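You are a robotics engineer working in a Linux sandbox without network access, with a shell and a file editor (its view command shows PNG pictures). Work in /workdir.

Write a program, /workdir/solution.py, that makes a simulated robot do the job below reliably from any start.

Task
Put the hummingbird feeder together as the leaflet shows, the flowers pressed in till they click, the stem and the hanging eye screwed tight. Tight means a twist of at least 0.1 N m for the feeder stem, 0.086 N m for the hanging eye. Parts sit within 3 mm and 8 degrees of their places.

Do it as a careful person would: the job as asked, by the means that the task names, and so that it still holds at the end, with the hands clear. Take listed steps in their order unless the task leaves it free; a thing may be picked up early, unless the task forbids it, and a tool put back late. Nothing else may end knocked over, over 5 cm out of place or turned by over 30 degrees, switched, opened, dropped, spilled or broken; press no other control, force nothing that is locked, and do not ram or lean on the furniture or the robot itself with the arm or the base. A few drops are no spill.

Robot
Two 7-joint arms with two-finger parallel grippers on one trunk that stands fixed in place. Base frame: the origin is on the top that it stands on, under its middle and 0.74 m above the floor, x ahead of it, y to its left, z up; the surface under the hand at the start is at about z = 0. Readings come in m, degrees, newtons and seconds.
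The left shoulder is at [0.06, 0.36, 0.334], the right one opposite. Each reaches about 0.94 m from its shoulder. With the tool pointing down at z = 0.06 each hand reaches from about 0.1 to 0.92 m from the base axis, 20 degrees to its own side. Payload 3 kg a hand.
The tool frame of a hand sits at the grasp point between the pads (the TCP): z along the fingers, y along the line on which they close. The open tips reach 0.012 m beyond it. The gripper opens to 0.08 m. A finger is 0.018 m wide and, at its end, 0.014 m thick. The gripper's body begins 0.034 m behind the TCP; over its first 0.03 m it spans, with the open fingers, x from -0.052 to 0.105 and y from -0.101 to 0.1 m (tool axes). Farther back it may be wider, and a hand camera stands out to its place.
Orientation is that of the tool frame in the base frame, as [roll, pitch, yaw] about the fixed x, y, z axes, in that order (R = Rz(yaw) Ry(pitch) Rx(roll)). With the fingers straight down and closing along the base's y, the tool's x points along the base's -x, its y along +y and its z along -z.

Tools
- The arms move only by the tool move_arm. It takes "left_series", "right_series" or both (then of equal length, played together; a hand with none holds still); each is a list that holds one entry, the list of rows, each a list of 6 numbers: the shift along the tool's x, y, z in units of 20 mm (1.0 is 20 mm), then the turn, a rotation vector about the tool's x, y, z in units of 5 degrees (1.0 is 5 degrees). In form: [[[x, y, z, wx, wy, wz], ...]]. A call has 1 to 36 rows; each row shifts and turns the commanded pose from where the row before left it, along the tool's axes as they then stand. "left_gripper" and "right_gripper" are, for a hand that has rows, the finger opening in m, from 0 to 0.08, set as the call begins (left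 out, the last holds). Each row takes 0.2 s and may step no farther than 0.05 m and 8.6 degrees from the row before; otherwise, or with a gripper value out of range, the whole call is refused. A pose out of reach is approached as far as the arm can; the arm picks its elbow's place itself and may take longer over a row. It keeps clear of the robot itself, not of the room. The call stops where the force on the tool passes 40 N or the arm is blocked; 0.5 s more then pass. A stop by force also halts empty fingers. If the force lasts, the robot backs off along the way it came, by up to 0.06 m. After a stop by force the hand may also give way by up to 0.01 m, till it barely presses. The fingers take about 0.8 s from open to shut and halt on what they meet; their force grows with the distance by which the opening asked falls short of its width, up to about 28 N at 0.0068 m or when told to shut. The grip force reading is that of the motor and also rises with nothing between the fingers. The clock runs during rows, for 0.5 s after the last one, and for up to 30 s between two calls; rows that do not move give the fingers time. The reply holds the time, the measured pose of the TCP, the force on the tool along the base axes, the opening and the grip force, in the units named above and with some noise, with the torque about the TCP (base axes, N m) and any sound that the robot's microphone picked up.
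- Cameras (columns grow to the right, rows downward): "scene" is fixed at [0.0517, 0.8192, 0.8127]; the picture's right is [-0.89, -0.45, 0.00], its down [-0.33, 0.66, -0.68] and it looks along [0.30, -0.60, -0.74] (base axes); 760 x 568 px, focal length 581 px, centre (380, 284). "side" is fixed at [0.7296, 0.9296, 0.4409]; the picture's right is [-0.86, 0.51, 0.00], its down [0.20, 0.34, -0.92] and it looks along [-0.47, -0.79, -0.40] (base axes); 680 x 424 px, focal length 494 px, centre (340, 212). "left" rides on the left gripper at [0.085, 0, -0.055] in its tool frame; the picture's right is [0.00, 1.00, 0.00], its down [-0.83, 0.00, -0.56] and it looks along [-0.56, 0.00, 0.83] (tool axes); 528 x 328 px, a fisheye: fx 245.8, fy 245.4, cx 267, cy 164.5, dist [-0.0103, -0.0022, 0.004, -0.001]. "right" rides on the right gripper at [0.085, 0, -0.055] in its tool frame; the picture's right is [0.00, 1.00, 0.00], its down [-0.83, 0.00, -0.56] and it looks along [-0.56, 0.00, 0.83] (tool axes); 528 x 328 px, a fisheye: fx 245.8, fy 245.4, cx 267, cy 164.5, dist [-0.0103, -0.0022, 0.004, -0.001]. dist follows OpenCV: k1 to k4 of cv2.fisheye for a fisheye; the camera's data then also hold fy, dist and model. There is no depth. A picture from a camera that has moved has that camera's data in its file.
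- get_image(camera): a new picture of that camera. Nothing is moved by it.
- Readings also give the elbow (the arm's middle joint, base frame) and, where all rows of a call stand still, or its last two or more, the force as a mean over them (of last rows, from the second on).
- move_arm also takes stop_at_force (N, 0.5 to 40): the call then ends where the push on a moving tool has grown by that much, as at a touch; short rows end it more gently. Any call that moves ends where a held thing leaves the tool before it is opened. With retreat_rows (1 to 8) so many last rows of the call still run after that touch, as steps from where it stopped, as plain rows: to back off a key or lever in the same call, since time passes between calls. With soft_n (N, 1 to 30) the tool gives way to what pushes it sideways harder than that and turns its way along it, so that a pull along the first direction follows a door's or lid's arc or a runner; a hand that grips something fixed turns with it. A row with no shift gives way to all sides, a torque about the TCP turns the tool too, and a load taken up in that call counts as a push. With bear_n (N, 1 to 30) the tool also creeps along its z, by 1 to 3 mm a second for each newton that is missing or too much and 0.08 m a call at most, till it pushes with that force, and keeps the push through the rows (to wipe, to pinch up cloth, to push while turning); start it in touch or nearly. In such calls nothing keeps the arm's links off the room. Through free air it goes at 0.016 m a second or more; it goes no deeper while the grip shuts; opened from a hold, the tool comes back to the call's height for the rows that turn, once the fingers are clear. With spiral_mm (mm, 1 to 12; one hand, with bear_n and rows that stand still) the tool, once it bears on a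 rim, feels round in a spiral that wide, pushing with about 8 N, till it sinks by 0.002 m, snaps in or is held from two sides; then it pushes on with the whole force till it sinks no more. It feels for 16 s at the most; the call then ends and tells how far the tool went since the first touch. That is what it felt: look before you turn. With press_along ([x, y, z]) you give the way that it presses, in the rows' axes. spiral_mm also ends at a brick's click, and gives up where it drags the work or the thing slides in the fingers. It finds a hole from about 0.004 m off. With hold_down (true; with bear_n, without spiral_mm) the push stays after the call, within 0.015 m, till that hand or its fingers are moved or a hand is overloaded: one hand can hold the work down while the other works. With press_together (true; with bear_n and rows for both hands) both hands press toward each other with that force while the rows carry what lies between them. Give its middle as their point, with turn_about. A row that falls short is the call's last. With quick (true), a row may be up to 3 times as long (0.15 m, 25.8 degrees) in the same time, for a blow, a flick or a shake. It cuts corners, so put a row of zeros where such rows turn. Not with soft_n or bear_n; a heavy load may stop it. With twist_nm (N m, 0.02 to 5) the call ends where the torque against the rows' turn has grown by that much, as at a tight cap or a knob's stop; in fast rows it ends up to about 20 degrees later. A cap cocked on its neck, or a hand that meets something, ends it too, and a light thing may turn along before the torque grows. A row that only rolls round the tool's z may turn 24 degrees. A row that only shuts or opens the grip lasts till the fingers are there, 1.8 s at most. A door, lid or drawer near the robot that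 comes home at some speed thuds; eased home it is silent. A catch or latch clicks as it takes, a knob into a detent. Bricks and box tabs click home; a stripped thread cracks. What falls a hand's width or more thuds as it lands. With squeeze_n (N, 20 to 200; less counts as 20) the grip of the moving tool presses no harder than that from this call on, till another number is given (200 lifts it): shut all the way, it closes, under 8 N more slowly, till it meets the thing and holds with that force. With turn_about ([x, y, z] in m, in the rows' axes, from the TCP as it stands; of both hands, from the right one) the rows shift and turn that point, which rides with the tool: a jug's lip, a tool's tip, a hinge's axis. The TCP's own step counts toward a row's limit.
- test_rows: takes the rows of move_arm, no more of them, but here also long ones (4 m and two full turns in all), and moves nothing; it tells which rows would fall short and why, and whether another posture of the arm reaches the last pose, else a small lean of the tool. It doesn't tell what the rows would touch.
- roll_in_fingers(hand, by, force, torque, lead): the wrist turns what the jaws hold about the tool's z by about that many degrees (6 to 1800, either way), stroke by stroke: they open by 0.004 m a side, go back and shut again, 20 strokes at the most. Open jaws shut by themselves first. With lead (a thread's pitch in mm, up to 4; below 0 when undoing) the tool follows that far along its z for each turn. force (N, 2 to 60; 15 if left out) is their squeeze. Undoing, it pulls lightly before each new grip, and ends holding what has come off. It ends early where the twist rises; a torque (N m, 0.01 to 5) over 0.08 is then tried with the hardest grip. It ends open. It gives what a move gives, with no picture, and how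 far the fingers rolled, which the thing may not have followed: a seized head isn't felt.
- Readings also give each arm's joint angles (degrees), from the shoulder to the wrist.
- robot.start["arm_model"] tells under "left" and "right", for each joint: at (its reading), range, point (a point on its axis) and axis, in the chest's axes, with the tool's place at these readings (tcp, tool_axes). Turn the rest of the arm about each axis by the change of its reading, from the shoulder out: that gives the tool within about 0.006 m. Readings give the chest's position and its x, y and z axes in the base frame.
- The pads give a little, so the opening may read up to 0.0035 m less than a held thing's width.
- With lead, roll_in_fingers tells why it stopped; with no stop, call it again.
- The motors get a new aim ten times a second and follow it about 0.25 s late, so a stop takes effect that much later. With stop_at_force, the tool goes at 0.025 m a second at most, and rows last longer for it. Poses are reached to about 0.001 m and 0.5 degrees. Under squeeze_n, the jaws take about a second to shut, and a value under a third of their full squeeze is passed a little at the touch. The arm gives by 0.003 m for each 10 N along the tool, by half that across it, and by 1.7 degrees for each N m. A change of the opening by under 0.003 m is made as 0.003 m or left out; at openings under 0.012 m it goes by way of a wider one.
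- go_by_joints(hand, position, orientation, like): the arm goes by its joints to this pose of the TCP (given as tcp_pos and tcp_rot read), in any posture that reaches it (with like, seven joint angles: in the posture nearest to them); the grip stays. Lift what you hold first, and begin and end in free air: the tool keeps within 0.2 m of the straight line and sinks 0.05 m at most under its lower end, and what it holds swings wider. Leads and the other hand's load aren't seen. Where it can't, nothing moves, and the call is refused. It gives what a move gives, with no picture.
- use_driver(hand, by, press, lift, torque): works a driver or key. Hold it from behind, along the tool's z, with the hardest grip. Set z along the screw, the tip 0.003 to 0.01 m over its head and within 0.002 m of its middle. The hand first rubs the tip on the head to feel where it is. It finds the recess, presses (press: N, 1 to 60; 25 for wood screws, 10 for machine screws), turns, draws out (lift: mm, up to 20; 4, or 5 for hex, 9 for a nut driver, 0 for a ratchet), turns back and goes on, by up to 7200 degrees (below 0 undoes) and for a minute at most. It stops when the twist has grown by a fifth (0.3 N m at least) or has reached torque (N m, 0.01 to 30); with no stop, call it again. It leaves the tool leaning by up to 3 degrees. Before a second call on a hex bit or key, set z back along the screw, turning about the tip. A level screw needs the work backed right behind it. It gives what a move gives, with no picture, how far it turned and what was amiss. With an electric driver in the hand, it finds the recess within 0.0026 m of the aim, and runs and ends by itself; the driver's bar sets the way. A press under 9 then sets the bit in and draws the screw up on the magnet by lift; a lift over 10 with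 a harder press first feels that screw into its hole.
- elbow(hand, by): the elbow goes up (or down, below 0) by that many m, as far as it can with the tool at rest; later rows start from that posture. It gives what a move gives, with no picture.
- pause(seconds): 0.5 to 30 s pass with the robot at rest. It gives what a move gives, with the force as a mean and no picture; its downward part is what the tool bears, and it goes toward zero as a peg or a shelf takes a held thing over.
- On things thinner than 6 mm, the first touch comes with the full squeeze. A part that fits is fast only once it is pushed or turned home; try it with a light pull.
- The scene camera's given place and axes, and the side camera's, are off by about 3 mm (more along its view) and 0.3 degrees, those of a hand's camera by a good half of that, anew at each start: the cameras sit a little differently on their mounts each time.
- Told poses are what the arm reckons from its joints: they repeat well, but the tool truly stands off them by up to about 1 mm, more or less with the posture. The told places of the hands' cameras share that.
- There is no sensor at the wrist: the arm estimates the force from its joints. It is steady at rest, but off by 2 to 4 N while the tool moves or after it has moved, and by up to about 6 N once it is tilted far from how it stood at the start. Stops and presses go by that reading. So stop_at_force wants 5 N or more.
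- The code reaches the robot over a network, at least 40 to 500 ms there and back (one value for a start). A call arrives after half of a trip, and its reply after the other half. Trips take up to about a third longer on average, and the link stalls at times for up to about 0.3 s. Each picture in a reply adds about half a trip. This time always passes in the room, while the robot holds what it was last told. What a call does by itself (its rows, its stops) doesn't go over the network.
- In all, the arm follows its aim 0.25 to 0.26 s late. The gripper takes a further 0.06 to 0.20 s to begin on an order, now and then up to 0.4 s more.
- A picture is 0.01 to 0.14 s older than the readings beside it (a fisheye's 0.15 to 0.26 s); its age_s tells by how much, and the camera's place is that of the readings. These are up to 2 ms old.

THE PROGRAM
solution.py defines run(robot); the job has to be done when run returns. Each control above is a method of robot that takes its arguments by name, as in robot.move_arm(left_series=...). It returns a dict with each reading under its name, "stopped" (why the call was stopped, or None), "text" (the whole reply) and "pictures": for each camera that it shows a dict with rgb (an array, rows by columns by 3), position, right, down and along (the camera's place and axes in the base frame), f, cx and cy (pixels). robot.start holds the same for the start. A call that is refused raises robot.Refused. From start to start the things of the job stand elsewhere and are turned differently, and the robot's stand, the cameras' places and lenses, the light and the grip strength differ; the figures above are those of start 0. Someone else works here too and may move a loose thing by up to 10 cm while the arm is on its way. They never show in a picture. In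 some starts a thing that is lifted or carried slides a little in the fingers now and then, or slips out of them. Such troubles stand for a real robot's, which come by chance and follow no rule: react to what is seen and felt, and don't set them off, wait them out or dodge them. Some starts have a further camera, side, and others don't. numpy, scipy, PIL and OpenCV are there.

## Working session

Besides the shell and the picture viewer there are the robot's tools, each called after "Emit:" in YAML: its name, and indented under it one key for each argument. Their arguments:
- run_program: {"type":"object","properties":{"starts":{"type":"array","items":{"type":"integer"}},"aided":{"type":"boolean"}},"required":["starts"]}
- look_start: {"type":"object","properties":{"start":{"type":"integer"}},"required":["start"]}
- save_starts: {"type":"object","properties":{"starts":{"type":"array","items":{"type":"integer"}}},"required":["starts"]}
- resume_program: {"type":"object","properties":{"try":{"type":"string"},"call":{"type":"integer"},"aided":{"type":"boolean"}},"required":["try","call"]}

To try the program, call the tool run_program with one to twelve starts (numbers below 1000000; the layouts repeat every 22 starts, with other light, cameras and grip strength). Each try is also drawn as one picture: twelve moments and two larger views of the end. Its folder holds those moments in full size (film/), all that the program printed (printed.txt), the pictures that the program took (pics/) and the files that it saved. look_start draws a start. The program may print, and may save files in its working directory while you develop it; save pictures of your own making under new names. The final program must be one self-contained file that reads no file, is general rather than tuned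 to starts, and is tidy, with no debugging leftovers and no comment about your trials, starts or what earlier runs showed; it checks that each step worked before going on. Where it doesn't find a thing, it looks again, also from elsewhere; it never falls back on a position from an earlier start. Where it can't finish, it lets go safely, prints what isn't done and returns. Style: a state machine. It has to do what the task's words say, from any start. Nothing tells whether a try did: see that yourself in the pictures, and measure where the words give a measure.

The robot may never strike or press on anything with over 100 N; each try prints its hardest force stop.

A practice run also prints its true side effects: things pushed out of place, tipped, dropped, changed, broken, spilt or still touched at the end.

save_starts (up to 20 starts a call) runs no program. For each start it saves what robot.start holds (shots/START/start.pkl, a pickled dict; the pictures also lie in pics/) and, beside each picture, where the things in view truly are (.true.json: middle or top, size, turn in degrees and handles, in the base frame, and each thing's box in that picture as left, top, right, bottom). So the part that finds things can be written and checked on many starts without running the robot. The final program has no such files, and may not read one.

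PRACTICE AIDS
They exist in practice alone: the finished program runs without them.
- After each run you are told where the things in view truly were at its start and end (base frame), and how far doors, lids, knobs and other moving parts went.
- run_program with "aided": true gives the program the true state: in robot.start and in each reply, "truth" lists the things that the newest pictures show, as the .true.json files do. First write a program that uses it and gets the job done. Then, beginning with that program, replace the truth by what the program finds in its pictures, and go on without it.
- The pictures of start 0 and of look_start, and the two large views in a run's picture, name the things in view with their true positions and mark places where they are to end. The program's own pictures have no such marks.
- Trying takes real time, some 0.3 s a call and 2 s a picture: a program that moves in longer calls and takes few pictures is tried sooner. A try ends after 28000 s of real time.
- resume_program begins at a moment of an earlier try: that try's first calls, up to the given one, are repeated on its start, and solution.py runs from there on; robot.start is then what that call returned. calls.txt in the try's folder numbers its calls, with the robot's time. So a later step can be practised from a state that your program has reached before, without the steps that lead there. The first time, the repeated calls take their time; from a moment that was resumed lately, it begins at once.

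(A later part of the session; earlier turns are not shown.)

```bash
cd /workdir; cat src/f_plan.py src/g_parts.py src/k_arms.py
```

```text
# --------------------------------------------------------------------------------------------
# Postures and ways
# --------------------------------------------------------------------------------------------

TRAVEL_GAP = 0.02


def between(A, B, step=0.02, turn_step=8.0):
    """The poses along the straight way from A to B, without A."""
    distance, degrees = gap_between(A, B)
    count = int(max(distance / step, degrees / turn_step)) + 1
    return [blend(A, B, k / count) for k in range(1, count + 1)]


def posture_cost(joints):
    """Low for postures that are far from the joints' limits and from a flip of the wrist."""
    return (0.002 * np.maximum(25 - joint_margin(joints), 0) ** 2
            + 0.003 * np.maximum(20 - joints[..., 5], 0) ** 2
            + 0.006 * np.abs(joints[..., 2]) + 0.003 * np.abs(joints[..., 4])
            + 0.02 * np.maximum(np.abs(joints[..., 4]) - 100, 0)
            + 0.01 * np.maximum(np.abs(joints[..., 0]) - 90, 0))


class Reach:
    """The posture in which the arm starts on a straight way, and what it costs."""

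    def __init__(self, joints, cost):
        self.joints, self.cost = joints, cost


def find_reach(space, now, start, ends, opening, load=None, extra_cost=None, least=0.004):
    """A posture at the start pose, in free air, from which the tool can go straight through the
    end poses. None if there is none."""
    options = postures(space.hand, start)
    if not len(options):
        return None
    cost = posture_cost(options) + 0.003 * np.abs(options - now).max(axis=1)
    if extra_cost:
        cost += extra_cost(options)
    order = np.argsort(cost)[:60]
    options, cost = options[order], cost[order]
    gap = space.arm_gap(options, opening, load)
    cost = np.where(gap > least, cost + 20 * np.maximum(0.03 - gap, 0), np.inf)
    poses = [T for A, B in zip([start] + ends, ends) for T in between(A, B, 0.03, 15)]
    for _ in range(4):
        best = np.argmin(cost)
        if np.isinf(cost[best]):
            break
        if not poses:
            return Reach(options[best], cost[best])
        track = follow(space.hand, options[best], poses)
        if track is not None and space.arm_gap(track, opening, whole=False).min() > 0.004:
            return Reach(options[best], cost[best] + posture_cost(track).max())
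        cost[np.abs(options - options[best]).max(axis=1) < 15] = np.inf
    return None


def find_route(space, start, goal, opening, load=None):
    """Postures that lead from start to goal in free air, the goal last. None if there are none."""
    hand, random = space.hand, np.random.default_rng(0)
    ends = np.array([start, goal])
    end_gaps = space.arm_gap(ends, opening, load)

    def free(a, b):
        count = int(np.abs(b - a).max() / 2.5) + 2
        steps = np.linspace(a, b, count)
        near = np.abs(steps[:, None] - ends).max(axis=2)
        needed = np.minimum(TRAVEL_GAP, (end_gaps - 0.003 + 0.001 * near).min(axis=1))
        return all((space.arm_gap(steps[k::4], opening, load) > needed[k::4]).all()
                   for k in (2, 0, 1, 3) if k < count)

    def raised(joints):
        T = tool_pose(hand, joints)
        track = follow(hand, joints, [moved(T, UP * z) for z in np.arange(0.03, 0.31, 0.03)])
        return [] if track is None else list(track[2::3])

    if free(start, goal):
        return [goal]
    trees = [[[end]] + [[end, q] for q in raised(end) if free(end, q)] for end in ends]
    pairs = sorted(((a, b) for a in trees[0] for b in trees[1]), key=lambda p: len(p[0] + p[1]))
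    way = next((a + b[::-1] for a, b in pairs if free(a[-1], b[-1])), None)
    for attempt in range(300):
        if way:
            break
        side = attempt % 2
        aim = np.clip((start + goal) / 2 + random.normal(0, 25 + attempt / 6, 7),
                      JOINT_RANGE[:, 0] + 10, JOINT_RANGE[:, 1] - 10)
        branch = min(trees[side], key=lambda path: np.linalg.norm(path[-1] - aim))
        aim = branch[-1] + (aim - branch[-1]) * min(1, 40 / np.abs(aim - branch[-1]).max())
        if free(branch[-1], aim):
            trees[side].append(branch + [aim])
            other = min(trees[1 - side], key=lambda path: np.linalg.norm(path[-1] - aim))
            if free(aim, other[-1]):
                way = (branch + [aim] + other[::-1])[::1 - 2 * side]
    if not way:
        return None
    route, at = [], 0
    while at < len(way) - 1:
        at = next((k for k in range(len(way) - 1, at + 1, -1) if free(way[at], way[k])), at + 1)
        route.append(way[at])
    return route


def short_legs(hand, start, goal):
    """Cuts a move of the joints into legs on which the tool strays little from a straight line."""
    points = tool_pose(hand, np.linspace(start, goal, 11))[:, :3, 3]
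    stray = np.linalg.norm(points - np.linspace(points[0], points[-1], 11), axis=1).max()
    if stray < 0.12 and min(points[0, 2], points[-1, 2]) - points[:, 2].min() < 0.03:
        return [goal]
    middle = (start + goal) / 2
    return short_legs(hand, start, middle) + short_legs(hand, middle, goal)


def viewing_pose(point, distance, yaw, slant):
    """The tool pose whose camera sees the point from that far, on a line that leans from the
    vertical by slant and runs along yaw. The tool stays nearer to upright than that line."""
    off_centre = np.clip(0.5 * (slant - CAMERA_SLANT), -14, 14)
    R = turn(2, yaw) @ turn(1, CAMERA_SLANT + off_centre - slant) @ DOWN
    line = (turn(2, yaw) @ turn(1, -slant))[:3, 2]
    return moved(R, point + distance * line - apply(R, CAMERA_MOUNT[:3, 3]))


def find_view(space, now, point, choices, screens, penalty=None, extra_cost=None):
    """A posture from which the camera sees the point past the screens (shape, pose). The choices
    are (distance, slant, cost); penalty rates the camera's place."""
    options = []
    for distance, slant, cost in choices:
        for yaw in range(0, 360, 20):
            T = viewing_pose(point, distance, yaw, slant)
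            eye = apply(T, CAMERA_MOUNT[:3, 3])
            options.append((cost + (penalty(eye) if penalty else 0), T, eye))
    best = None
    for cost, T, eye in sorted(options, key=lambda option: option[0]):
        if np.isinf(cost) or (best and cost + 0.3 > best.cost):
            break
        sight = as_balls(np.linspace(eye, point, 50), 0.0)
        clear = min(shape_gap(sight, FIXTURES + screens), ball_gap(sight, space.other_arm))
        if clear < 0 or space.room_gap(carried(T, PALM_BALLS)) < TRAVEL_GAP:
            continue
        cost += 60 * max(0.012 - clear, 0)
        reach = find_reach(space, now, T, [], WIDE_OPEN, None, extra_cost, least=0.015)
        if reach and (best is None or reach.cost + cost < best.cost):
            best = Reach(reach.joints, reach.cost + cost)
    return best


# --------------------------------------------------------------------------------------------
# The parts of the kit and the ways to hold them
# --------------------------------------------------------------------------------------------

class Grip:
    """The tool's pose in the frame of the part, the width between the pads, and a rating. With a
    fitting grip the part can be seated; it still holds if the tool stays back by spare."""

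    def __init__(self, T, width, cost, fitting, spare):
        self.T, self.width, self.cost, self.fitting, self.spare = T, width, cost, fitting, spare

    def backed(self, by):
        return Grip(self.T @ shift(z=-by), self.width, self.cost + 80 * by, self.fitting, 0.0)


def grips(at, width, spins, leans, cost=0.0, fitting=False, back=None, spare=4, skew=np.eye(4)):
    """Grips that come down the z axis of the frame at (mm) and close along its y, spun about
    that z and leaning about that y. With back, the finger tips stay that far above its origin."""
    found = []
    for spin, lean in product(spins, leans):
        T = turn(1, lean) @ DOWN @ shift(z=-3 * MM * abs(np.sin(np.radians(lean))))
        if back is not None:
            T[2, 3] = (back + max(-12 * T[2, 2], -4) + 9 * abs(T[2, 0])) * MM
        T = pose(at[:3, 3] * MM, at[:3, :3]) @ turn(2, spin) @ T @ skew
        found.append(Grip(T, width * MM, cost + 0.25 * (min(abs(lean), 60) / 45) ** 2, fitting,
                          spare * MM))
    return found


def orientations(period, step, most_tilt):
    """Turns that cover all the ways in which a part with this symmetry about z can lie."""
    count = int(41253 / step ** 2)
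    tilts = np.degrees(np.arccos(np.linspace(1, -1, count)))
    leanings = (turn(2, np.arange(count) * 137.508) @ turn(1, tilts)
                @ turn(2, np.arange(count) * -137.508))[tilts <= most_tilt]
    rolls = turn(2, np.arange(0, max(period, 1), step))
    return (leanings[:, None] @ rolls).reshape(-1, 4, 4)


class Part:
    """A kind of part. Its outline is the same after a turn of period degrees about its z (0: any
    turn); twists are the turns that only its holes tell apart."""

    def __init__(self, name, shape, period, holds, step=15, most_tilt=180, twists=(), slide=0.0):
        self.name, self.shape, self.period, self.grips = name, shape, period, holds
        self.turns = orientations(period, step, most_tilt)[:, :3, :3].astype(np.float32)
        self.twists = twists
        self.slide = slide * MM
        self.cell = max(np.linalg.norm(s.corners - shape.middle, axis=1).max()
                        for s in shape.solids) / 14
        self.dots = (thinned(np.concatenate([s.surface(self.cell) for s in shape.solids]),
                             0.8 * self.cell) - shape.middle).astype(np.float32)


ALL_ROUND, BOTH_WAYS, SIDES = range(0, 360, 15), (0, 180), (0, 90, 180, 270)
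COARSE_ROUND = range(0, 360, 30)
FLIP = turn(0, 180)
BAR = shift(PERCH_BAR_X, 0, PERCH_BAR_Z)

PERCHES = Part("perch", PERCH, 360, [
    *grips(shift(z=PERCH_PEG), 12.2, BOTH_WAYS, range(-48, 49, 8), 0, True, 1.5, 8),
    *grips(shift(z=PERCH_PEG) @ FLIP, 8.3, SIDES, range(-90, 91, 15), 0.1, back=3.5),
    *grips(shift(z=26), 12.2, BOTH_WAYS, (-180, -150, -120, -90, -70, 70, 90, 120, 150), 0.4),
    *(grip for side in (-90, 90) for grip in grips(
        BAR @ turn(0, side), 5.8, range(0, 360, 45), range(-75, 76, 25), 0.3, back=6, spare=7)),
    *grips(BAR, 44, BOTH_WAYS, range(-180, 180, 20), 0.6, spare=9)])

FLOWERS = Part("feeding flower", FLOWER, 60, [
    *grips(shift(z=FLOWER_DISC), 13.4, ALL_ROUND, range(-50, 51, 10), fitting=True, back=0.8),
    *grips(shift(z=FLOWER_PEG) @ FLIP, 8, COARSE_ROUND, range(-90, 91, 15), 0.1, back=1),
    *grips(shift(z=FLOWER_DISC), 13.4, COARSE_ROUND, (-90, -70, 70, 90), 0.5, back=0.8)])

COVERS = Part("feeder cover", COVER, 0, grips(
    shift(z=COVER_PLATE), 34, ALL_ROUND, range(-40, 41, 10), fitting=True, back=2), 7, 45,
    turn(2, np.arange(0, 90, 3)))

STEMS = Part("feeder stem", STEM, 0, [
    *grips(shift(z=STEM_TOP - 24), 5.8, ALL_ROUND, (0,), fitting=True),
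    *grips(shift(z=STEM_COLLAR - 30), 11.6, ALL_ROUND, (-120, -105, -90, 90, 105, 120))], 5)

GUARDS = Part("rain guard", GUARD, 0, grips(
    shift(z=GUARD_DOME), 29.8, ALL_ROUND, range(-45, 46, 15), fitting=True, back=2),
    most_tilt=0, slide=38)

BEADS = Part("bead", BEAD, 0, [
    *(grip for at in (np.eye(4), shift(z=BEAD_TOP) @ FLIP) for grip in grips(
        at, 24.8, COARSE_ROUND, (-20, 0, 20), fitting=at[2, 2] > 0, back=2)),
    *grips(shift(z=BEAD_TOP / 2), 24.8, COARSE_ROUND, (-90, -60, 60, 90), 0.3),
    *grips(shift(z=BEAD_TOP / 2) @ turn(0, 90), 18, (0,), COARSE_ROUND, 0.3)],
    twists=orientations(0, 12, 90), slide=20)

MOATS = Part("ant moat", MOAT, 0, [
    *grips(np.eye(4), 51.6, ALL_ROUND, range(-30, 31, 15), fitting=True, back=6),
    *grips(shift(z=MOAT_RIM) @ FLIP, 51.2, COARSE_ROUND, (-30, 0, 30), 0.1, back=10),
    *grips(shift(z=14), 51.4, COARSE_ROUND, (-120, -90, -60, 60, 90, 120), 0.2)], slide=5)

EYES = Part("hanging eye", EYE, 180, [
    *grips(shift(z=EYE_NUT), 4.2, BOTH_WAYS, (0,), fitting=True, back=2.5),
    *grips(shift(z=EYE_NUT) @ FLIP, 24, COARSE_ROUND, range(-120, 121, 15), back=0.5),
    *grips(shift(z=EYE_RING_Z + 3), 4.2, BOTH_WAYS, (-90, -60, -30, 30, 60, 90), 0.5)])


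class Step:
    """A step of the leaflet: the part goes to each of the places, given in the frame of the base
    (mm). It may be spun by these turns, and goes in by depth from where it first could touch."""

    def __init__(self, part, base, places, spins, depth, push=8.0, twist=None):
        self.part, self.base, self.spins = part, base, spins
        self.places = [pose(T[:3, 3] * MM, T[:3, :3]) for T in places]
        self.depth, self.push, self.twist = depth * MM, push, twist


ANY_SPIN = list(turn(2, np.arange(0, 360, 20)))
GUARD_SEAT = STEM_COLLAR - GUARD_DOME
BEAD_SEAT = GUARD_SEAT + GUARD_TOP
MOAT_SEAT = BEAD_SEAT + BEAD_TOP

STEPS = [
    Step(PERCHES, BASIN, [Q @ shift(SOCKET_RADIUS, 0, SOCKET_TOP - PERCH_PEG) for Q in QUARTERS],
         [np.eye(4)], PERCH_PEG),
    Step(COVERS, BASIN, [shift(z=BASIN_RIM)], QUARTERS, STUD_TOP - BASIN_RIM),
    Step(FLOWERS, COVER, [Q @ shift(PORT_RADIUS, 0, COVER_PLATE - FLOWER_PEG) for Q in QUARTERS],
         ANY_SPIN, FLOWER_PEG, push=25),
    Step(STEMS, COVER, [shift(z=POST_TOP - BASIN_RIM)], ANY_SPIN, STUD_TOP - POST_TOP, twist=0.1),
    Step(GUARDS, STEM, [shift(z=GUARD_SEAT)], ANY_SPIN, STEM_TOP - STEM_COLLAR),
    Step(BEADS, STEM, [shift(z=BEAD_SEAT)], ANY_SPIN, STEM_TOP - BEAD_SEAT),
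    Step(MOATS, STEM, [shift(z=MOAT_SEAT)], ANY_SPIN, STEM_TOP - MOAT_SEAT),
    Step(EYES, STEM, [shift(z=STEM_THREAD)], ANY_SPIN, STEM_TOP - STEM_THREAD, twist=0.086)]


# --------------------------------------------------------------------------------------------
# The robot's controls, in poses
# --------------------------------------------------------------------------------------------

class Arms:
    """Sends moves and keeps the newest readings."""

    def __init__(self, robot):
        self.robot, self.reply = robot, robot.start
        self.readings = dict(robot.start)
        self.aim = {hand: self.tool(hand) for hand in HANDS}
        self.resting = True
        self.mount = {hand: calibrate_camera(robot.start["pictures"][hand], self.opening(hand))
                      for hand in HANDS}

    def call(self, control, **arguments):
        try:
            self.reply = getattr(self.robot, control)(**arguments)
        except self.robot.Refused as refusal:
            raise Setback(f"{control} was refused: {refusal}") from None
        self.readings.update(self.reply)
        self.resting = control in ("pause", "get_image")
        return self.reply

    def tool(self, hand):
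        R = Rotation.from_euler("xyz", self.readings[hand + "_tcp_rot"], degrees=True).as_matrix()
        return pose(self.readings[hand + "_tcp_pos"], R)

    def joints(self, hand):
        return np.array(self.readings[hand + "_joint angles"], float)

    def opening(self, hand):
        return float(np.clip(self.readings[hand + "_finger_gap"], 0, WIDE_OPEN))

    def force(self, hand):
        return np.array(self.readings[hand + "_ft_force"], float)

    def play(self, hand, poses, opening=None, **options):
        """Takes the tool through these poses; tells whether the move ran to its end."""
        rows = []
        for A, B in zip([self.aim[hand]] + poses, poses):
            D = inv(A) @ B
            rows.append([*(D[:3, 3] / 0.02), *(np.degrees(rotvec(D[:3, :3])) / 5)])
        if opening is not None:
            options[hand + "_gripper"] = float(np.clip(opening, 0, WIDE_OPEN))
        reply = self.call("move_arm", **{hand + "_series": [np.round(rows, 5).tolist()]}, **options)
        self.aim[hand] = self.tool(hand) if reply["stopped"] else poses[-1]
        return not reply["stopped"]

    def line(self, hand, T, step=0.03, **options):
        distance = gap_between(self.aim[hand], T)[0]
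        return self.play(hand, between(self.aim[hand], T, max(step, distance / 30)), **options)

    def grip(self, hand, opening, **options):
        self.play(hand, [self.aim[hand]], opening, **options)

    def swing(self, hand, joints):
        """Goes to this posture by the joints; tells whether the move ran to its end."""
        T = tool_pose(hand, joints)
        reply = self.call("go_by_joints", hand=hand, position=T[:3, 3].tolist(),
                          orientation=[float(a) for a in roll_pitch_yaw(T)], like=np.asarray(joints).tolist())
        self.aim[hand] = self.tool(hand) if reply["stopped"] else T
        return not reply["stopped"]

    def settle(self, hand, T, tolerance=0.3 * MM, tries=4):
        """Goes to the pose and makes up for what the arm falls short of it."""
        self.line(hand, T @ inv(self.tool(hand)) @ self.aim[hand]
                  if gap_between(self.tool(hand), T)[0] < 2 * MM else T)
        for _ in range(tries):
            distance, degrees = gap_between(self.tool(hand), T)
            if distance < tolerance and degrees < 0.4:
                break
            self.line(hand, T @ inv(self.tool(hand)) @ self.aim[hand])

    def pause(self, seconds=0.5):
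        self.call("pause", seconds=seconds)

    def picture(self, hand):
        if not self.resting:
            self.pause()
        return self.call("get_image", camera=hand)["pictures"][hand]
```

```bash
cd /workdir; cat src/h_find.py src/i_world.py
```

```text
# --------------------------------------------------------------------------------------------
# Finding things in the pictures
# --------------------------------------------------------------------------------------------

CELL = 0.004
FLAT = (20, 20, 0.3, 0.1, 0.1, 15)


class Chart:
    """What several views show on a level over the table, as a map with x down and y across."""

    def __init__(self, views, blockers=(), low=(-0.08, -1.0), high=(0.84, 1.0)):
        self.views = views
        self.xy = np.stack(np.meshgrid(*(np.arange(a, b, CELL) for a, b in zip(low, high)),
                                       indexing="ij"), axis=-1)
        self.open = [view.open_to_table(blockers) for view in views]
        self.valid = np.ones(self.xy.shape[:2], bool)

    def points(self, z):
        return np.dstack([self.xy, np.broadcast_to(z, self.valid.shape)])

    def map(self, cue, z, thinnest=1):
        """The cue on that level; lines thinner than so many pixels are left out."""
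        points, total, weights = self.points(z), 0.0, 0.03
        for view, open_sight in zip(self.views, self.open):
            image = cv2.morphologyEx(view.cue(cue), cv2.MORPH_OPEN, np.ones((thinnest, thinnest)))
            uv, rays = view.project(points), unit(points - view.eye)
            weight = sample(open_sight, uv) * view.inside(uv) * rays[..., 2] ** 6
            total, weights = total + weight * sample(image, uv), weights + weight
        return (total / weights * self.valid).astype(np.float32)

    def covered(self, shape, T, z, margin):
        return shape.distance(apply(inv(T), self.points(z))) < margin

    def area(self, image, middle, radius):
        """How many mm² of the map are filled within the radius."""
        return image[np.linalg.norm(self.xy - middle[:2], axis=2) < radius].sum() * (CELL / MM) ** 2

    def spots(self, image, z, radius, least=110):
        """The middles of the patches in the map that have at least so many mm²."""
        image, points = ramp(image, 0.2, 0.7), self.points(z)
        found = []
        while True:
            smooth = cv2.GaussianBlur(image, (0, 0), 0.4 * radius / CELL)
            middle = points[np.unravel_index(np.argmax(smooth), smooth.shape)]
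            for _ in range(3):
                if self.area(image, middle, radius) < least:
                    return found
                near = np.linalg.norm(self.xy - middle[:2], axis=2) < radius
                middle = np.average(points[near], axis=0, weights=image[near])
            image[np.linalg.norm(self.xy - middle[:2], axis=2) < radius + CELL] = 0
            found.append(middle)

    def best_match(self, image, *zones):
        """Where the map agrees best with zones of (weight, test of the offsets x and y in mm)."""
        x, y = np.mgrid[-70:71, -70:71] * CELL / MM
        kernel = sum(weight * test(x, y) / test(x, y).sum() for weight, test in zones)
        score = cv2.filter2D(image, -1, kernel, borderType=cv2.BORDER_CONSTANT)
        best = np.unravel_index(np.argmax(score), score.shape)
        return self.xy[best], score[best]


def ring(inner, outer):
    return lambda x, y: (np.hypot(x, y) >= inner) & (np.hypot(x, y) < outer)


def strip(near, far, inner, outer):
    return lambda x, y: (x >= near) & (x < far) & (np.abs(y) >= inner) & (np.abs(y) < outer)


def nearest_views(views, point, count=3):
    seeing = [view for view in views if view.seen(point[None])[0]]
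    return sorted(seeing, key=lambda view: np.linalg.norm(view.eye - point))[:count]


def best_fit(shape, guesses, views, blockers=(), sigma=FLAT):
    views = nearest_views(views, apply(guesses[0], shape.middle)) or views
    fits = [refine([Fit(shape, T, sigma)], views, blockers, slack=1) for T in guesses]
    return max(fits, key=lambda fit: fit.support)


def table_ends(chart):
    """The y at which the robot's own table ends on either side."""
    rows = (chart.xy[:, 0, 0] > 0.1) & (chart.xy[:, 0, 0] < 0.68)
    wood = chart.map("wood", 0)[rows].mean(axis=0) + chart.map("red", 0)[rows].mean(axis=0)
    ys = chart.xy[0, :, 1]
    gaps = ys[(wood < 0.3) & (np.abs(ys) > 0.42) & (
        chart.map("green", 0)[rows].mean(axis=0) < 0.1)]
    return max(gaps[gaps < 0], default=-1.0), min(gaps[gaps > 0], default=1.0)


def find_leaflet(chart):
    far = chart.xy[..., 0] > 0.4
    xy, score = chart.best_match(
        chart.map("pale", 0.005) * far, (1, strip(5, 60, 0, 210)), (-0.7, strip(-35, -5, 0, 210)),
        (-0.3, strip(0, 40, 225, 275)))
    if score > 0.4:
        return best_fit(LEAFLET, [pose((*xy, 0)) @ turn(2, a) for a in (-4, 0, 4)], chart.views)
    return None


def find_block(chart):
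    green = chart.map("green", BLOCK_TOP * MM) > 0.5
    labels, _ = ndimage.label(ndimage.binary_opening(green, iterations=2))
    sizes = np.bincount(labels.ravel())[1:]
    if sizes.max(initial=0) * CELL ** 2 < 0.02:
        return None
    xy, (a, b), yaw = cv2.minAreaRect(chart.xy[labels == np.argmax(sizes) + 1].astype(np.float32))
    return best_fit(BLOCK, [pose((*xy, 0)) @ turn(2, yaw + 90 * (a > b))], chart.views)


def find_basin(chart, blockers=()):
    pale = chart.map("pale", SOCKET_TOP * MM)
    red = cv2.dilate(chart.map("red", GUARD_TOP * MM), np.ones((7, 7)))
    xy, score = chart.best_match(pale - 2 * red, (0.3, ring(0, 25)), (0.7, ring(25, 70)),
                                 (-1, ring(80, 105)))
    return fit_basin(chart, xy, blockers) if score > 0.3 else None


def fit_basin(chart, xy, blockers):
    """The basin round this middle; the four sockets tell how it is turned."""
    image = chart.map("pale", SOCKET_TOP * MM) + chart.map("red", SOCKET_TOP * MM)
    x, y = np.moveaxis((chart.xy - xy) / MM, 2, 0)
    sockets = np.sum((image * np.exp(4j * np.arctan2(y, x)))[ring(83, 99)(x, y)])
    yaw = np.degrees(np.angle(sockets)) / 4
    return best_fit(BASIN, [pose((*xy, 0)) @ turn(2, yaw + a) for a in (-4, 4)], chart.views,
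                    blockers)


def find_cover(chart, z):
    xy, score = chart.best_match(chart.map("red", z + COVER_PLATE * MM), (1, ring(0, 74)),
                                 (-0.5, ring(80, 100)))
    return best_fit(COVER, [pose((*xy, z))], chart.views) if score > 0.5 else None


def find_guard(chart, blockers):
    red, pale = chart.map("red", 0.043), chart.map("pale", 0.012)
    xy, score = chart.best_match(red + 0.5 * cv2.blur(pale, (25, 25)) * (red > 0.3),
                                 (1, ring(0, 14)), (-1, ring(20, 40)))
    return best_fit(GUARD, [pose((*xy, 0))], chart.views, blockers) if score > 0.5 else None


def find_standing_stem(chart, floor, blockers):
    """The stem shows at the same spot on all the levels of its height."""
    image = np.mean([cv2.dilate(chart.map("brass", z), np.ones((2, 2)))
                     for z in np.arange(0.04, 0.125, 0.012)], axis=0)
    image = cv2.blur(image, (2, 2))
    xy = chart.xy[np.unravel_index(np.argmax(image), image.shape)]
    fit = best_fit(STEM, [pose((*xy, floor(xy)))], chart.views, blockers, (20, 20, 1, 2, 2, 1))
    return fit if fit.support > 0.3 else None


class Patch:
    """The pixels round a point, on a square grid across the line of sight: what speaks for the
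    part being there (up to 1) and what against (down to -1)."""

    def __init__(self, view, centre, wanted, cell, half, blockers):
        self.view, self.blockers, self.cell = view, blockers, cell
        self.axes = frame(centre, centre - view.eye, view.camera[:3, 1])[:3, :3]
        self.distance = np.linalg.norm(centre - view.eye)
        grid = np.mgrid[-half:half, -half:half].reshape(2, -1).T + 0.5
        self.points = centre + grid * cell @ self.axes[:, :2].T
        uv = view.project(self.points)
        self.colour = sample(view.cue(wanted.cue), uv[None])[0]
        alike = [(shape, T) for shape, T in blockers if shape.colour == wanted.colour]
        telling = view.seen(view.eye + 2 * (self.points - view.eye) * 0.6, alike)
        against = np.where(view.seen(self.points, blockers), 1.0, 0.15)
        self.evidence = np.where(telling, self.colour - (1 - self.colour) * against, -0.1)

    def rate(self, shape, T):
        """The evidence within the visible outline in mm², and that outline's area."""
        eye = apply(inv(T), self.view.eye)
        rays = apply(inv(T), self.points) - eye
        depth = np.min([solid.entry(eye, rays) for solid in shape.solids], axis=0)
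        met = np.flatnonzero(np.isfinite(depth))
        hits = apply(T, eye + rays[met] * depth[met, None] * 0.995)
        met = met[self.view.seen(hits, self.blockers)]
        return np.array([self.evidence[met].sum(), len(met)]) * (self.cell / MM) ** 2


def hole_contrast(shape, T, views, blockers=(), most=1):
    """From -1 where the holes that should show are missing to 1 where they are plainly dark."""
    contrasts = []
    for view in views:
        for cue, points, outward in shape.contours(apply(inv(T), view.eye))[1:]:
            points, outward = apply(T, points), outward @ T[:3, :3].T
            seen = view.seen(points, blockers)
            if seen.sum() > 4:
                inner, outer = (sample(view.cue(cue), view.project(
                    points[seen] + side * 1.5 * MM * outward[seen])[None]) for side in (-1, 1))
                contrasts.append(np.clip(np.mean(inner - outer) / 0.2 - 1, -1, most))
    return np.mean(contrasts) if contrasts else 0.0


def rough_poses(part, centre, views, blockers, ground, count):
    """The poses whose outlines match the colour near this point best, as different as can be."""
    half, play = 16, 7
    number = np.arange(len(part.turns))
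    total, rows, aims = np.zeros(len(number)), [], []
    for view in views:
        patch = Patch(view, centre, part.shape, part.cell, half + play, blockers)
        p = part.dots @ (np.swapaxes(part.turns, 1, 2) @ patch.axes.astype(np.float32))
        cells = p[..., :2] / (part.cell * (1 + p[..., 2:] / patch.distance)) * 0.95 + half
        cells = np.clip(cells.astype(int), 0, 2 * half - 1)
        outline = np.zeros((len(number), 4 * half * half), np.float32)
        outline[number[:, None], cells[..., 0] * 2 * half + cells[..., 1]] = 1
        windows = np.lib.stride_tricks.sliding_window_view(
            patch.evidence.reshape(2 * (half + play), -1).astype(np.float32), (2 * half,) * 2)
        scores = outline @ windows.reshape(-1, 4 * half * half).T
        total += scores.max(axis=1)
        rows += list(patch.axes.T[:2])
        aims += list((np.array(np.divmod(scores.argmax(axis=1), 2 * play + 1)) - play) * part.cell)
    lowest = (part.turns[:, 2] @ (part.shape.corners - part.shape.middle).T).min(axis=1)
    rows, aims = np.array(rows + [0.25 * UP]), np.array(aims + [0.25 * (ground - lowest - centre[2])])
    offsets = np.linalg.lstsq(rows, aims, rcond=None)[0]
    total -= 2 * np.minimum(np.sum((rows @ offsets - aims) ** 2, axis=0) / part.cell ** 2, 9)
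    found = []
    for _ in range(count):
        best = np.argmax(total)
        if np.isinf(total[best]):
            break
        R = part.turns[best].astype(float)
        found.append(pose(centre + offsets[:, best] - R @ part.shape.middle,
                          Rotation.from_matrix(R).as_matrix()))
        alike = angle(part.turns[:, :, 2], R[:, 2]) < 25
        if part.period > 90:
            alike &= np.abs(wrap(angle(part.turns[:, :, 0], R[:, 0]), part.period)) < 25
        total[alike] = -np.inf
    return found


def appraise(fit, part, views, blockers):
    """Gives the fit its score, by which it compares with others, and its share of true colour."""
    centre = apply(fit.T, part.shape.middle)
    rates = np.array([Patch(view, centre, part.shape, part.cell / 2, 32, blockers).rate(
        part.shape, fit.T) for view in views])
    fit.purities = rates[:, 0] / np.maximum(rates[:, 1], 1)
    fit.score = (rates[:, 0].mean() * (0.5 + 0.5 * fit.support)
                 + 30 * hole_contrast(part.shape, fit.T, views, blockers))
    return fit


def find_pose(part, centre, views, blockers, ground, count=5):
    """The best pose of this part near the point, however it lies."""
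    guesses = rough_poses(part, centre, views, blockers, ground, count)
    if len(part.twists):
        T = refine([Fit(part.shape, guesses[0])], views, blockers).T
        about = pose(part.shape.middle)
        guesses = sorted((T @ about @ twist @ inv(about) for twist in part.twists),
                         key=lambda T: -hole_contrast(part.shape, T, views, blockers, 9))[:2]
    fits = [refine([Fit(part.shape, T, (8, 8, 8, 20, 20, 20))], views, blockers, (5, 5, 3, 3, 2, 2))
            for T in guesses]
    return max((appraise(fit, part, views, blockers) for fit in fits), key=lambda fit: fit.score)


# --------------------------------------------------------------------------------------------
# What is known about the table
# --------------------------------------------------------------------------------------------

SMALL_PARTS = {"red": ((PERCHES,), 30 * MM), "brass": ((FLOWERS, EYES), 21 * MM),
               "teal": ((BEADS,), 18 * MM), "green": ((MOATS,), 34 * MM)}
LUMP = Shape("dark", [lathe([(30, -12), (30, 28)], 10)], spacing=20)
UNSEEN = Shape("dark", [box((130, 800), (-1000, 1000), (0, 160)), Solid(
    [(x, y, z) for y in (-1000, 1000) for x, z in ((520, 0), (640, 270), (800, 270), (800, 0))])],
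    spacing=300)
NEXT_TABLE = Shape("dark", [box((-300, 900), (0, 600), (0, 250))], spacing=300)


class Thing:
    """A part at a pose, or, unless posed, just a patch of colour that may be one of some kinds."""

    def __init__(self, kinds, T, posed=True):
        self.kinds, self.T, self.posed = kinds, T, posed

    @property
    def part(self):
        return self.kinds[0]

    @property
    def centre(self):
        return apply(self.T, self.part.shape.middle) if self.posed else self.T[:3, 3]

    @property
    def small(self):
        return self.part not in (COVERS, GUARDS, STEMS)

    def body(self):
        return self.part.shape if self.posed else LUMP, self.T


class World:
    """The poses of the leaflet, the block and the basin, the loose parts and the seated ones."""

    def __init__(self):
        self.leaflet = self.block = self.basin = None
        self.ends = None
        self.loose, self.seated = [], []

    @property
    def wall(self):
        return 0.76 if self.leaflet is None else self.leaflet[0, 3] + LEAFLET_DEPTH * MM + 0.01

    def count(self, part):
        return sum(thing.part is part for thing in self.seated)

    def base(self, step):
        """The pose of what the part of this step goes on."""
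        return next(T for shape, T in self.feeder() if shape is step.base)

    def feeder(self):
        return [(BASIN, self.basin)] + [thing.body() for thing in self.seated]

    def free_places(self, step):
        taken = [thing.T[:3, 3] for thing in self.seated if thing.part is step.part]
        return [place for place in step.places if all(
            np.linalg.norm(apply(self.base(step), place[:3, 3]) - p) > 0.02 for p in taken)]

    def known(self, without=()):
        """The (shape, pose) of everything whose pose is known."""
        fixed = [(LEAFLET, self.leaflet), (BLOCK, self.block), (BASIN, self.basin)]
        return [(shape, T) for shape, T in fixed if T is not None and shape not in without] + [
            thing.body() for thing in self.seated + self.loose
            if thing.posed and thing not in without]

    def obstacles(self, without=()):
        found = self.known(without) + [thing.body() for thing in self.loose
                                       if not thing.posed and thing not in without]
        if self.ends is None:
            return found + [(UNSEEN, np.eye(4))]
        return found + [(NEXT_TABLE, shift(y=self.ends[0] - 0.7)),
                        (NEXT_TABLE, shift(y=self.ends[1] + 0.1))]

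    def ground(self, xy):
        """The height of what a loose part lies on at these places."""
        points = np.concatenate([xy, np.full(np.shape(xy)[:-1] + (1,), 0.01)], axis=-1)
        z = np.zeros(points.shape[:-1])
        if self.block is not None:
            z[BLOCK.distance(apply(inv(self.block), points)) < 0] = BLOCK_TOP * MM
        if self.count(COVERS):
            z[np.linalg.norm(xy - self.basin[:2, 3], axis=-1) < 0.076] = (
                BASIN_RIM + COVER_PLATE) * MM
        return z

    def move_feeder(self, D):
        self.basin = D @ self.basin
        for thing in self.seated:
            thing.T = D @ thing.T

    def chart(self, views, colour=None, without=(), **region):
        """A chart of the robot's own table, without the leaflet and the known things of a colour."""
        hidden = [(shape, T) for shape, T in self.known(without)
                  if shape.colour == colour or shape is LEAFLET]
        chart = Chart(views, hidden, **region)
        chart.valid = (chart.xy[..., 1] > self.ends[0]) & (chart.xy[..., 1] < self.ends[1])
        for shape, T in hidden:
            if shape in (LEAFLET, BLOCK, COVER):
                chart.valid &= ~chart.covered(shape, T, T[2, 3] + 2 * MM, 8 * MM)
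        return chart

    def survey(self, views, wanted):
        """Finds everything anew in views of the whole table. Of the large parts, only the wanted
        ones are looked for."""
        self.loose, self.leaflet, self.block = [], None, None
        self.ends = table_ends(Chart(views))
        chart = self.chart(views)
        self.leaflet, self.block = (fit.T if fit else None
                                    for fit in (find_leaflet(chart), find_block(chart)))
        chart = self.chart(views)
        self.locate_feeder(chart)
        if COVERS in wanted:
            self.add(COVERS, find_cover(chart, 0))
        if GUARDS in wanted:
            self.add(GUARDS, find_guard(self.chart(views, "red"), self.known()))
        if STEMS in wanted:
            self.add(STEMS, find_standing_stem(
                chart, lambda xy: 6 * MM * (self.ground(xy) > 0), self.known()))
        self.restock(views)

    def add(self, part, fit):
        if fit:
            self.loose.append(Thing((part,), fit.T))

    def locate_feeder(self, chart):
        if self.count(COVERS):
            cover = find_cover(chart, BASIN_RIM * MM)
            fit = cover and fit_basin(chart, cover.T[:2, 3], [(COVER, cover.T)])
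        else:
            fit = find_basin(chart)
        if not fit:
            raise Setback("the basin is not to be seen")
        if self.basin is None:
            self.basin = fit.T
        else:
            T = min((fit.T @ Q for Q in QUARTERS), key=lambda T: gap_between(T, self.basin)[1])
            self.move_feeder(T @ inv(self.basin))

    def restock(self, views, middle=None, radius=0.13):
        """Lists the patches of colour that no known thing explains, all over the table or round
        a point, and strikes off the small things that are plainly gone."""
        region = {} if middle is None else dict(low=middle[:2] - radius - 0.04,
                                                high=middle[:2] + radius + 0.04)

        def within(point):
            return middle is None or np.linalg.norm((point - middle)[:2]) < radius

        for colour, (kinds, size) in SMALL_PARTS.items():
            small = [thing for thing in self.loose if thing.part in kinds and within(thing.centre)]
            chart = self.chart(views, colour, small, **region)
            z = self.ground(chart.xy) + 0.012
            image = chart.map(colour, z, 3)
            for thing in small:
                if chart.area(image, thing.centre, 0.7 * size) < 25 and all(
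                        view.seen(thing.centre[None], self.known([thing]))[0] for view in views):
                    self.loose.remove(thing)
            listed = [thing for thing in self.loose if thing.part in kinds]
            for spot in filter(within, chart.spots(image, z, size)):
                if all(np.linalg.norm((thing.centre - spot)[:2]) > size for thing in listed):
                    self.loose.append(Thing(kinds, pose(spot), posed=False))
                    continue
                thing = min(listed, key=lambda thing: np.linalg.norm((thing.centre - spot)[:2]))
                if not thing.posed:
                    thing.T = pose(spot)

    def identify(self, thing, views):
        """Finds out what the thing is and how it lies; tells whether the views show that well."""
        blockers = self.known([thing])
        ground = float(self.ground(thing.centre[:2]))
        fits = [find_pose(part, thing.centre, views, blockers, ground) for part in thing.kinds]
        fit, part = max(zip(fits, thing.kinds), key=lambda pair: pair[0].score * pair[0].support)
        if fit.support < 0.4 or fit.purities.mean() < 0.3:
            return False
        thing.kinds, thing.T, thing.posed = (part,), self.rested(part, fit.T), True
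        return True

    def rested(self, part, T):
        """The pose, made level and set on the ground if it is nearly so."""
        about = pose(part.shape.middle)
        if part is BEADS and T[2, 2] < 0:
            T = T @ about @ FLIP @ inv(about)
        if angle(T[:3, 2], UP * np.sign(T[2, 2])) < 5 and part not in (PERCHES, STEMS):
            T = frame(apply(T, part.shape.middle), UP * np.sign(T[2, 2]), T[:3, 1]) @ inv(about)
        corners = apply(T, part.shape.corners)
        lowest = corners[np.argmin(corners[:, 2])]
        drop = lowest[2] - self.ground(lowest[:2])
        return moved(T, -UP * drop) if abs(drop) < 3 * MM else T
```

```bash
cd /workdir; cat src/m_rig.py src/n_choose.py
```

```text
# --------------------------------------------------------------------------------------------
# The arms in the room: safe moves and looks
# --------------------------------------------------------------------------------------------

PARKING = {"left": (0.3, 0.58), "right": (0.3, -0.58)}


def overlook(x, y):
    """The tool pose whose camera looks down on this place from high up."""
    return shift(x, y, 0.46) @ turn(1, CAMERA_SLANT - 5) @ DOWN @ pose(-CAMERA_MOUNT[:3, 3])


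class Load:
    """A thing in a hand, its pose in the tool frame, and the opening that held it at first."""

    def __init__(self, thing, T, width):
        self.thing, self.T, self.width = thing, T, width

    def body(self):
        return self.thing.part.shape, self.T


class Rig:
    def __init__(self, robot):
        self.arms, self.world = Arms(robot), World()
        self.load = dict.fromkeys(HANDS)
        self.refused = {hand: [] for hand in HANDS}
        self.parking = {}
        for hand in HANDS:
            options = postures(hand, overlook(*PARKING[hand]))
            self.parking[hand] = Reach(options[np.argmin(posture_cost(options))], 0.0)

    def hand_bodies(self, hand):
        T, load = self.arms.tool(hand), self.load[hand]
        return hand_shapes(T, self.arms.opening(hand)) + (
            [(load.body()[0], T @ load.T)] if load else [])

    def space(self, hand, without=(), other_joints=None, other_opening=WIDE_OPEN):
        """The room for this arm, with the other one as it stands, or in the given posture."""
        other = OTHER[hand]
        if other_joints is None:
            other_joints, bodies = self.arms.joints(other), self.hand_bodies(other)
        else:
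            bodies = hand_shapes(tool_pose(other, other_joints), other_opening)
        return Space(hand, self.world.obstacles(without), self.world.wall,
                     robot_balls(other, other_joints, WIDE_OPEN)[0], bodies)

    def own_space(self, hand, without=()):
        """The room for this arm once the other one is parked."""
        return self.space(hand, without, self.parking[OTHER[hand]].joints)

    def shunned(self, hand):
        """A cost for postures like those that the robot would not go to."""
        return lambda joints: sum(5.0 * (np.abs(joints - bad).max(axis=1) < 30)
                                  for bad in self.refused[hand])

    def reach(self, space, start, ends=(), opening=WIDE_OPEN, load=None, **options):
        return find_reach(space, self.arms.joints(space.hand), start, list(ends), opening, load,
                          self.shunned(space.hand), **options)

    def viewpoint(self, space, point, choices, screens, penalty=None):
        return find_view(space, self.arms.joints(space.hand), point, choices, screens, penalty,
                         self.shunned(space.hand))

    def travel(self, hand, reach):
        """Goes through free air to the posture of the reach."""
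        arms, load = self.arms, self.load[hand]
        if reach is None:
            raise Setback(f"the {hand} arm has no posture for the next move")
        if np.abs(reach.joints - arms.joints(hand)).max() < 1:
            return
        route = find_route(self.space(hand), arms.joints(hand), reach.joints, arms.opening(hand),
                           load and load.body())
        try:
            if route is None:
                raise Setback(f"the {hand} arm has no free way")
            for goal in route:
                for leg in short_legs(hand, arms.joints(hand), goal):
                    if not arms.swing(hand, leg):
                        self.check_hold(hand)
                        raise Setback(f"the {hand} arm was stopped: {arms.reply['stopped']}")
        except Setback:
            self.refused[hand].append(reach.joints)
            raise
        self.check_hold(hand)

    def check_hold(self, hand):
        load = self.load[hand]
        if load and self.arms.opening(hand) < min(0.4 * load.width, 2 * MM):
            self.load[hand] = None
            raise Setback(f"the {load.thing.part.name} has left the fingers")

    def park(self, hand):
        if gap_between(self.arms.tool(hand), overlook(*PARKING[hand]))[0] > 0.01:
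            self.travel(hand, self.parking[hand])

    def look(self, hand):
        """A picture of that hand's camera, taken at rest."""
        arms, other = self.arms, OTHER[hand]
        picture = arms.picture(hand)
        blockers = [(PALM_BODY, arms.tool(hand)), (PALM, arms.tool(other)), *FIXTURES,
                    *((FINGER_SHADOW, arms.tool(h) @ F)
                      for h in HANDS for F in finger_poses(arms.opening(h)))]
        balls = np.concatenate([robot_balls(h, arms.joints(h), WIDE_OPEN)[0] for h in HANDS])
        return View(picture, arms.tool(hand) @ arms.mount[hand], blockers, balls)


# --------------------------------------------------------------------------------------------
# Choosing grips, seats and meeting places
# --------------------------------------------------------------------------------------------

STANDOFF = 0.07
HOVER = 0.04
WITHDRAW = 0.045
MEETING_POINTS = [(0.44, 0.0, 0.33), (0.5, 0.0, 0.39)]


class Plan:
    """A hand, the posture in which it starts, its opening, and what else a move needs."""

    def __init__(self, hand, reach, cost, opening, **more):
        self.hand, self.reach, self.cost, self.opening = hand, reach, cost, opening
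        self.__dict__.update(more)


def openings(width):
    """The openings with which to come at something this wide, and their costs."""
    return [(round(min(width + 2 * slack * MM, WIDE_OPEN), 4), cost)
            for slack, cost in ((8, 0.0), (4.5, 0.15), (2.5, 0.45))]


def way_in(T):
    return np.array([T @ shift(z=-back) for back in (0, 0.012, 0.03)])


def own_gap(part, poses, opening):
    return shape_gap(carried(poses, hand_skin(round(opening, 4))), [(part.shape, np.eye(4))]).min()


@lru_cache(maxsize=None)
def is_sound(part, grip):
    """Whether the fingers get to this grip and shut without meeting the part elsewhere."""
    return (own_gap(part, way_in(grip.T), openings(grip.width)[-1][0]) > 0
            and own_gap(part, grip.T, grip.width + 1.2 * MM) > 0)


def pinches(thing):
    """Grips from all sides above that catch whatever of the part comes between the pads."""
    shape, found = thing.part.shape, []
    cloud = apply(thing.T, shape.cloud)
    cores = [shape.middle] + [max(shape.solids, key=lambda solid: solid.volume).middle]
    leans = [(0, 0), (-22, 0), (22, 0), (-40, 0), (0, -14), (0, 14), (-25, -14), (-25, 14)]
    for core, yaw, (pitch, roll) in product(cores, range(0, 360, 15), leans):
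        T = pose(apply(thing.T, core)) @ turn(2, yaw) @ turn(1, pitch) @ turn(0, roll) @ DOWN
        tips = apply(T, [(x, y, 0.012) for x in (-0.009, 0.009) for y in (-0.032, 0.032)])
        T = T @ shift(z=min(0, (tips[:, 2].min() - cloud[:, 2].min() - 2 * MM) / -T[2, 2]))
        local = apply(inv(T), cloud)
        local = local[(np.abs(local[:, 0]) < 9.5 * MM) & (local[:, 2] < 12 * MM)]
        if len(local) < 30:
            continue
        low, high = local[:, 1].min(), local[:, 1].max()
        a, b = (local[np.abs(local[:, 1] - y) < 0.5 * MM].mean(axis=0) for y in (low, high))
        skew = angle(b - a, (0, 1, 0))
        if skew < 35 and max(a[2], b[2]) < 10 * MM and high - low < 0.06:
            found.append(Grip(inv(thing.T) @ T @ shift(y=(low + high) / 2), round(high - low, 3),
                              0.02 * skew + 30 * max(abs(a[0]), abs(b[0])), False, 3 * MM))
    return found


def roomy_grips(space, thing, candidates):
    """The grips for which there is room where the thing lies, as (cost, grip, opening)."""
    found = []
    for grip in candidates:
        T = thing.T @ grip.T
        if T[2, 2] > -0.3 or apply(T, PALM.corners)[:, 2].min() < 0:
            continue
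        last, narrowest = grip.backed(grip.spare), openings(grip.width)[-1][0]
        if space.hand_gap([thing.T @ last.T], narrowest)[0] < 0 or not is_sound(thing.part, grip):
            continue
        variants = sorted(((grip.backed(by), opening, cost) for opening, cost in openings(grip.width)
                           for by in np.linspace(0, grip.spare, 4)), key=lambda v: v[0].cost + v[2])
        for variant, opening, cost in variants:
            gap = space.hand_gap(way_in(thing.T @ variant.T), opening).min()
            if gap > 1.0 * MM:
                found.append((variant.cost + cost + 80 * max(0.004 - gap, 0)
                              + 0.3 * (angle(T[:3, 2], -UP) / 45) ** 2, variant, opening))
                break
    return sorted(found, key=lambda option: option[0])


def lifted(T):
    return moved(T, UP * 0.07)


def plan_fetch(rig, step, thing):
    """The best way to take the thing: to seat it at once, or else to hand it over, or else to
    lay it down in the open. The plan's onward tells which."""
    spaces = {hand: rig.own_space(hand, [thing]) for hand in HANDS}
    ways = [(plan_seat, lambda: [grip for grip in thing.part.grips if grip.fitting], 8)]
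    if thing.T[2, 2] < 0.5 or not thing.small:
        ways.append((plan_meeting, lambda: thing.part.grips, 2))
    if thing.small:
        ways.append((plan_laying, lambda: thing.part.grips + pinches(thing), 4))
    best = None
    for number, (onward, candidates, enough) in enumerate(ways):
        tried = 0
        for cost, grip, opening in roomy_grips(spaces["left"], thing, candidates()):
            T, cost = thing.T @ grip.T, cost + 3 * number
            reaches = [(rig.reach(spaces[hand], T @ shift(z=-STANDOFF), [T, lifted(T)]), hand)
                       for hand in HANDS]
            for reach, hand in sorted((pair for pair in reaches if pair[0]),
                                      key=lambda pair: pair[0].cost):
                if best and cost + reach.cost + 0.3 > best.cost:
                    continue
                tried += 1
                then = onward(rig, step, hand, Load(thing, inv(grip.T), grip.width))
                if then and (best is None or cost + reach.cost + then.cost < best.cost):
                    best = Plan(hand, reach, cost + reach.cost + then.cost, opening, grip=grip,
                                onward=onward)
            if tried > (enough if best else 30):
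                break
        if best and best.cost < 6 + 3 * number:
            break
    return best


def release_pose(rig, step, seat, load, space):
    """How far above its seat the part has to be let go, and with which opening; None if the
    hand finds no room there."""
    for slide in np.arange(0, step.part.slide + MM, 3 * MM):
        T = moved(seat @ inv(load.T), UP * slide)
        for opening, cost in openings(load.width)[1:]:
            gap = space.hand_gap(way_in(T), opening).min()
            if gap > 0.3 * MM and space.hand_gap([T], round(load.width, 4))[0] > 0.3 * MM:
                return slide, opening, cost + 25 * slide + 40 * max(0.004 - gap, 0)
    return None


def plan_seat(rig, step, hand, load):
    """The best free place and spin at which this hand can seat its load."""
    world, space = rig.world, rig.own_space(hand, [load.thing])
    base = world.base(step)
    places = [place @ spin for place in world.free_places(step) for spin in step.spins]
    natural = turn(2, heading(base[:2, 3] - sided(hand, pose(SHOULDER))[:2, 3])) @ DOWN
    places.sort(key=lambda place: gap_between(base @ place @ inv(load.T), natural)[1])
    best, tried = None, 0
    for place in places[::max(1, len(places) // 24)]:
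        release = release_pose(rig, step, base @ place, load, space)
        if release is None:
            continue
        slide, opening, cost = release
        T = base @ place @ inv(load.T)
        end = moved(T, UP * slide)
        reach = rig.reach(space, moved(T, UP * (step.depth + HOVER)),
                          [end, end @ shift(z=-WITHDRAW)], load.width, load.body())
        if reach:
            tried += 1
            if best is None or cost + reach.cost < best.cost:
                best = Plan(hand, reach, cost + reach.cost, opening, place=place, slide=slide)
            if tried > 3:
                break
    return best


def second_grips(load):
    """The fitting grips that another hand can take on a held part, as (cost, grip, opening)."""
    part, found = load.thing.part, []
    first = inv(load.T)
    loose = round(load.width + 9 * MM, 4)
    holder = hand_shapes(first, load.width) + [
        body for T in way_in(first) for body in hand_shapes(T, loose)]
    for grip in sorted(part.grips, key=lambda grip: grip.cost):
        if grip.fitting and angle(grip.T[:3, 2], first[:3, 2]) > 60 and grip.cost < 0.2:
            grip, opening = grip.backed(1 * MM), openings(grip.width)[1][0]
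            gap = shape_gap(carried(way_in(grip.T), hand_skin(opening)), holder).min()
            if gap > 1.0 * MM and shape_gap(carried(grip.T, PALM_BALLS), holder) > -0.01:
                found.append((grip.cost + 100 * max(0.004 - gap, 0), grip, opening))
    return sorted(found, key=lambda option: option[0])


def plan_meeting(rig, step, giver, load):
    """Where both hands meet, and how the other one takes the part so that it can seat it."""
    taker, best, tried = OTHER[giver], None, 0
    spaces = {hand: rig.own_space(hand, [load.thing]) for hand in HANDS}
    across = np.array([0.0, 1.0 if giver == "right" else -1.0, 0.0])
    for cost, grip, opening in second_grips(load)[:12]:
        seat = plan_seat(rig, step, taker, Load(load.thing, inv(grip.T), grip.width))
        if seat is None:
            continue
        first, second = inv(load.T)[:3, 2], grip.T[:3, 2]
        pair = frame(grip.T[:3, 3], first - second, first + second + 1e-3 * grip.T[:3, 0])
        for point, swing in product(MEETING_POINTS, range(0, 360, 45)):
            if abs(wrap(swing - 45)) > 45 and angle(first, second) < 140:
                continue
            part_pose = frame(point, across, turn(1, -swing)[:3, :3] @ -UP) @ inv(pair)
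            give, take = part_pose @ inv(load.T), part_pose @ grip.T
            giving = rig.reach(spaces[giver], give, [give @ shift(z=-STANDOFF)], load.width,
                               load.body(), least=0.015)
            if giving is None or (best and cost + seat.cost + giving.cost > best.cost):
                continue
            space = rig.space(taker, [load.thing], giving.joints, load.width)
            taking = rig.reach(space, take @ shift(z=-STANDOFF), [take], opening)
            total = taking and cost + seat.cost + giving.cost + taking.cost
            if taking and (best is None or total < best.cost):
                best = Plan(taker, taking, total, opening, grip=grip, giving=giving)
        tried += 1
        if best and tried > 1:
            break
    return best


def plan_laying(rig, step, hand, load):
    """A place in the open where this hand can lay its load down."""
    world, space, shape = rig.world, rig.own_space(hand, [load.thing]), load.thing.part.shape
    xy = np.mgrid[0.2:0.56:0.03, world.ends[0] + 0.12:world.ends[1] - 0.12:0.03].reshape(2, -1).T
    room = np.full(len(xy), 0.07)
    for body, T in FIXTURES + space.obstacles:
        for z, needed in ((0.01, shape.radius), (0.07, 0.08)):
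            points = np.column_stack([xy, np.full(len(xy), z)])
            room = np.minimum(room, body.distance(apply(inv(T), points)) - needed)
    shoulder = sided(hand, pose(SHOULDER))[:2, 3]
    costs = (30 * (0.07 - room) + 4 * np.abs(np.linalg.norm(xy - shoulder, axis=1) - 0.45)
             + np.linalg.norm(xy - load.thing.centre[:2], axis=1))
    as_taken = load.thing.T @ inv(load.T)
    for index, attitude in product(np.argsort(costs)[:8], (as_taken, DOWN)):
        if room[index] < 5 * MM:
            continue
        for spin in (0, 90, -90, 180):
            T = turn(2, heading(xy[index] - shoulder) + spin - heading(-attitude[:3, 0])) @ attitude
            T = moved(T, np.append(xy[index] - apply(T @ load.T, shape.middle)[:2], 0))
            opening = openings(load.width)[1][0]
            lowest = min(apply(T @ load.T, shape.corners)[:, 2].min(),
                         apply(T, hand_skin(opening)[:, :3])[:, 2].min() - 2 * MM)
            T = moved(T, UP * (1.5 * MM - lowest))
            reach = space.hand_gap(way_in(T), opening).min() > 0 and rig.reach(
                space, lifted(T), [T, T @ shift(z=-WITHDRAW)], load.width, load.body())
            if reach and reach.cost < 3:
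                return Plan(hand, reach, reach.cost, opening, T=T)
    return None
```

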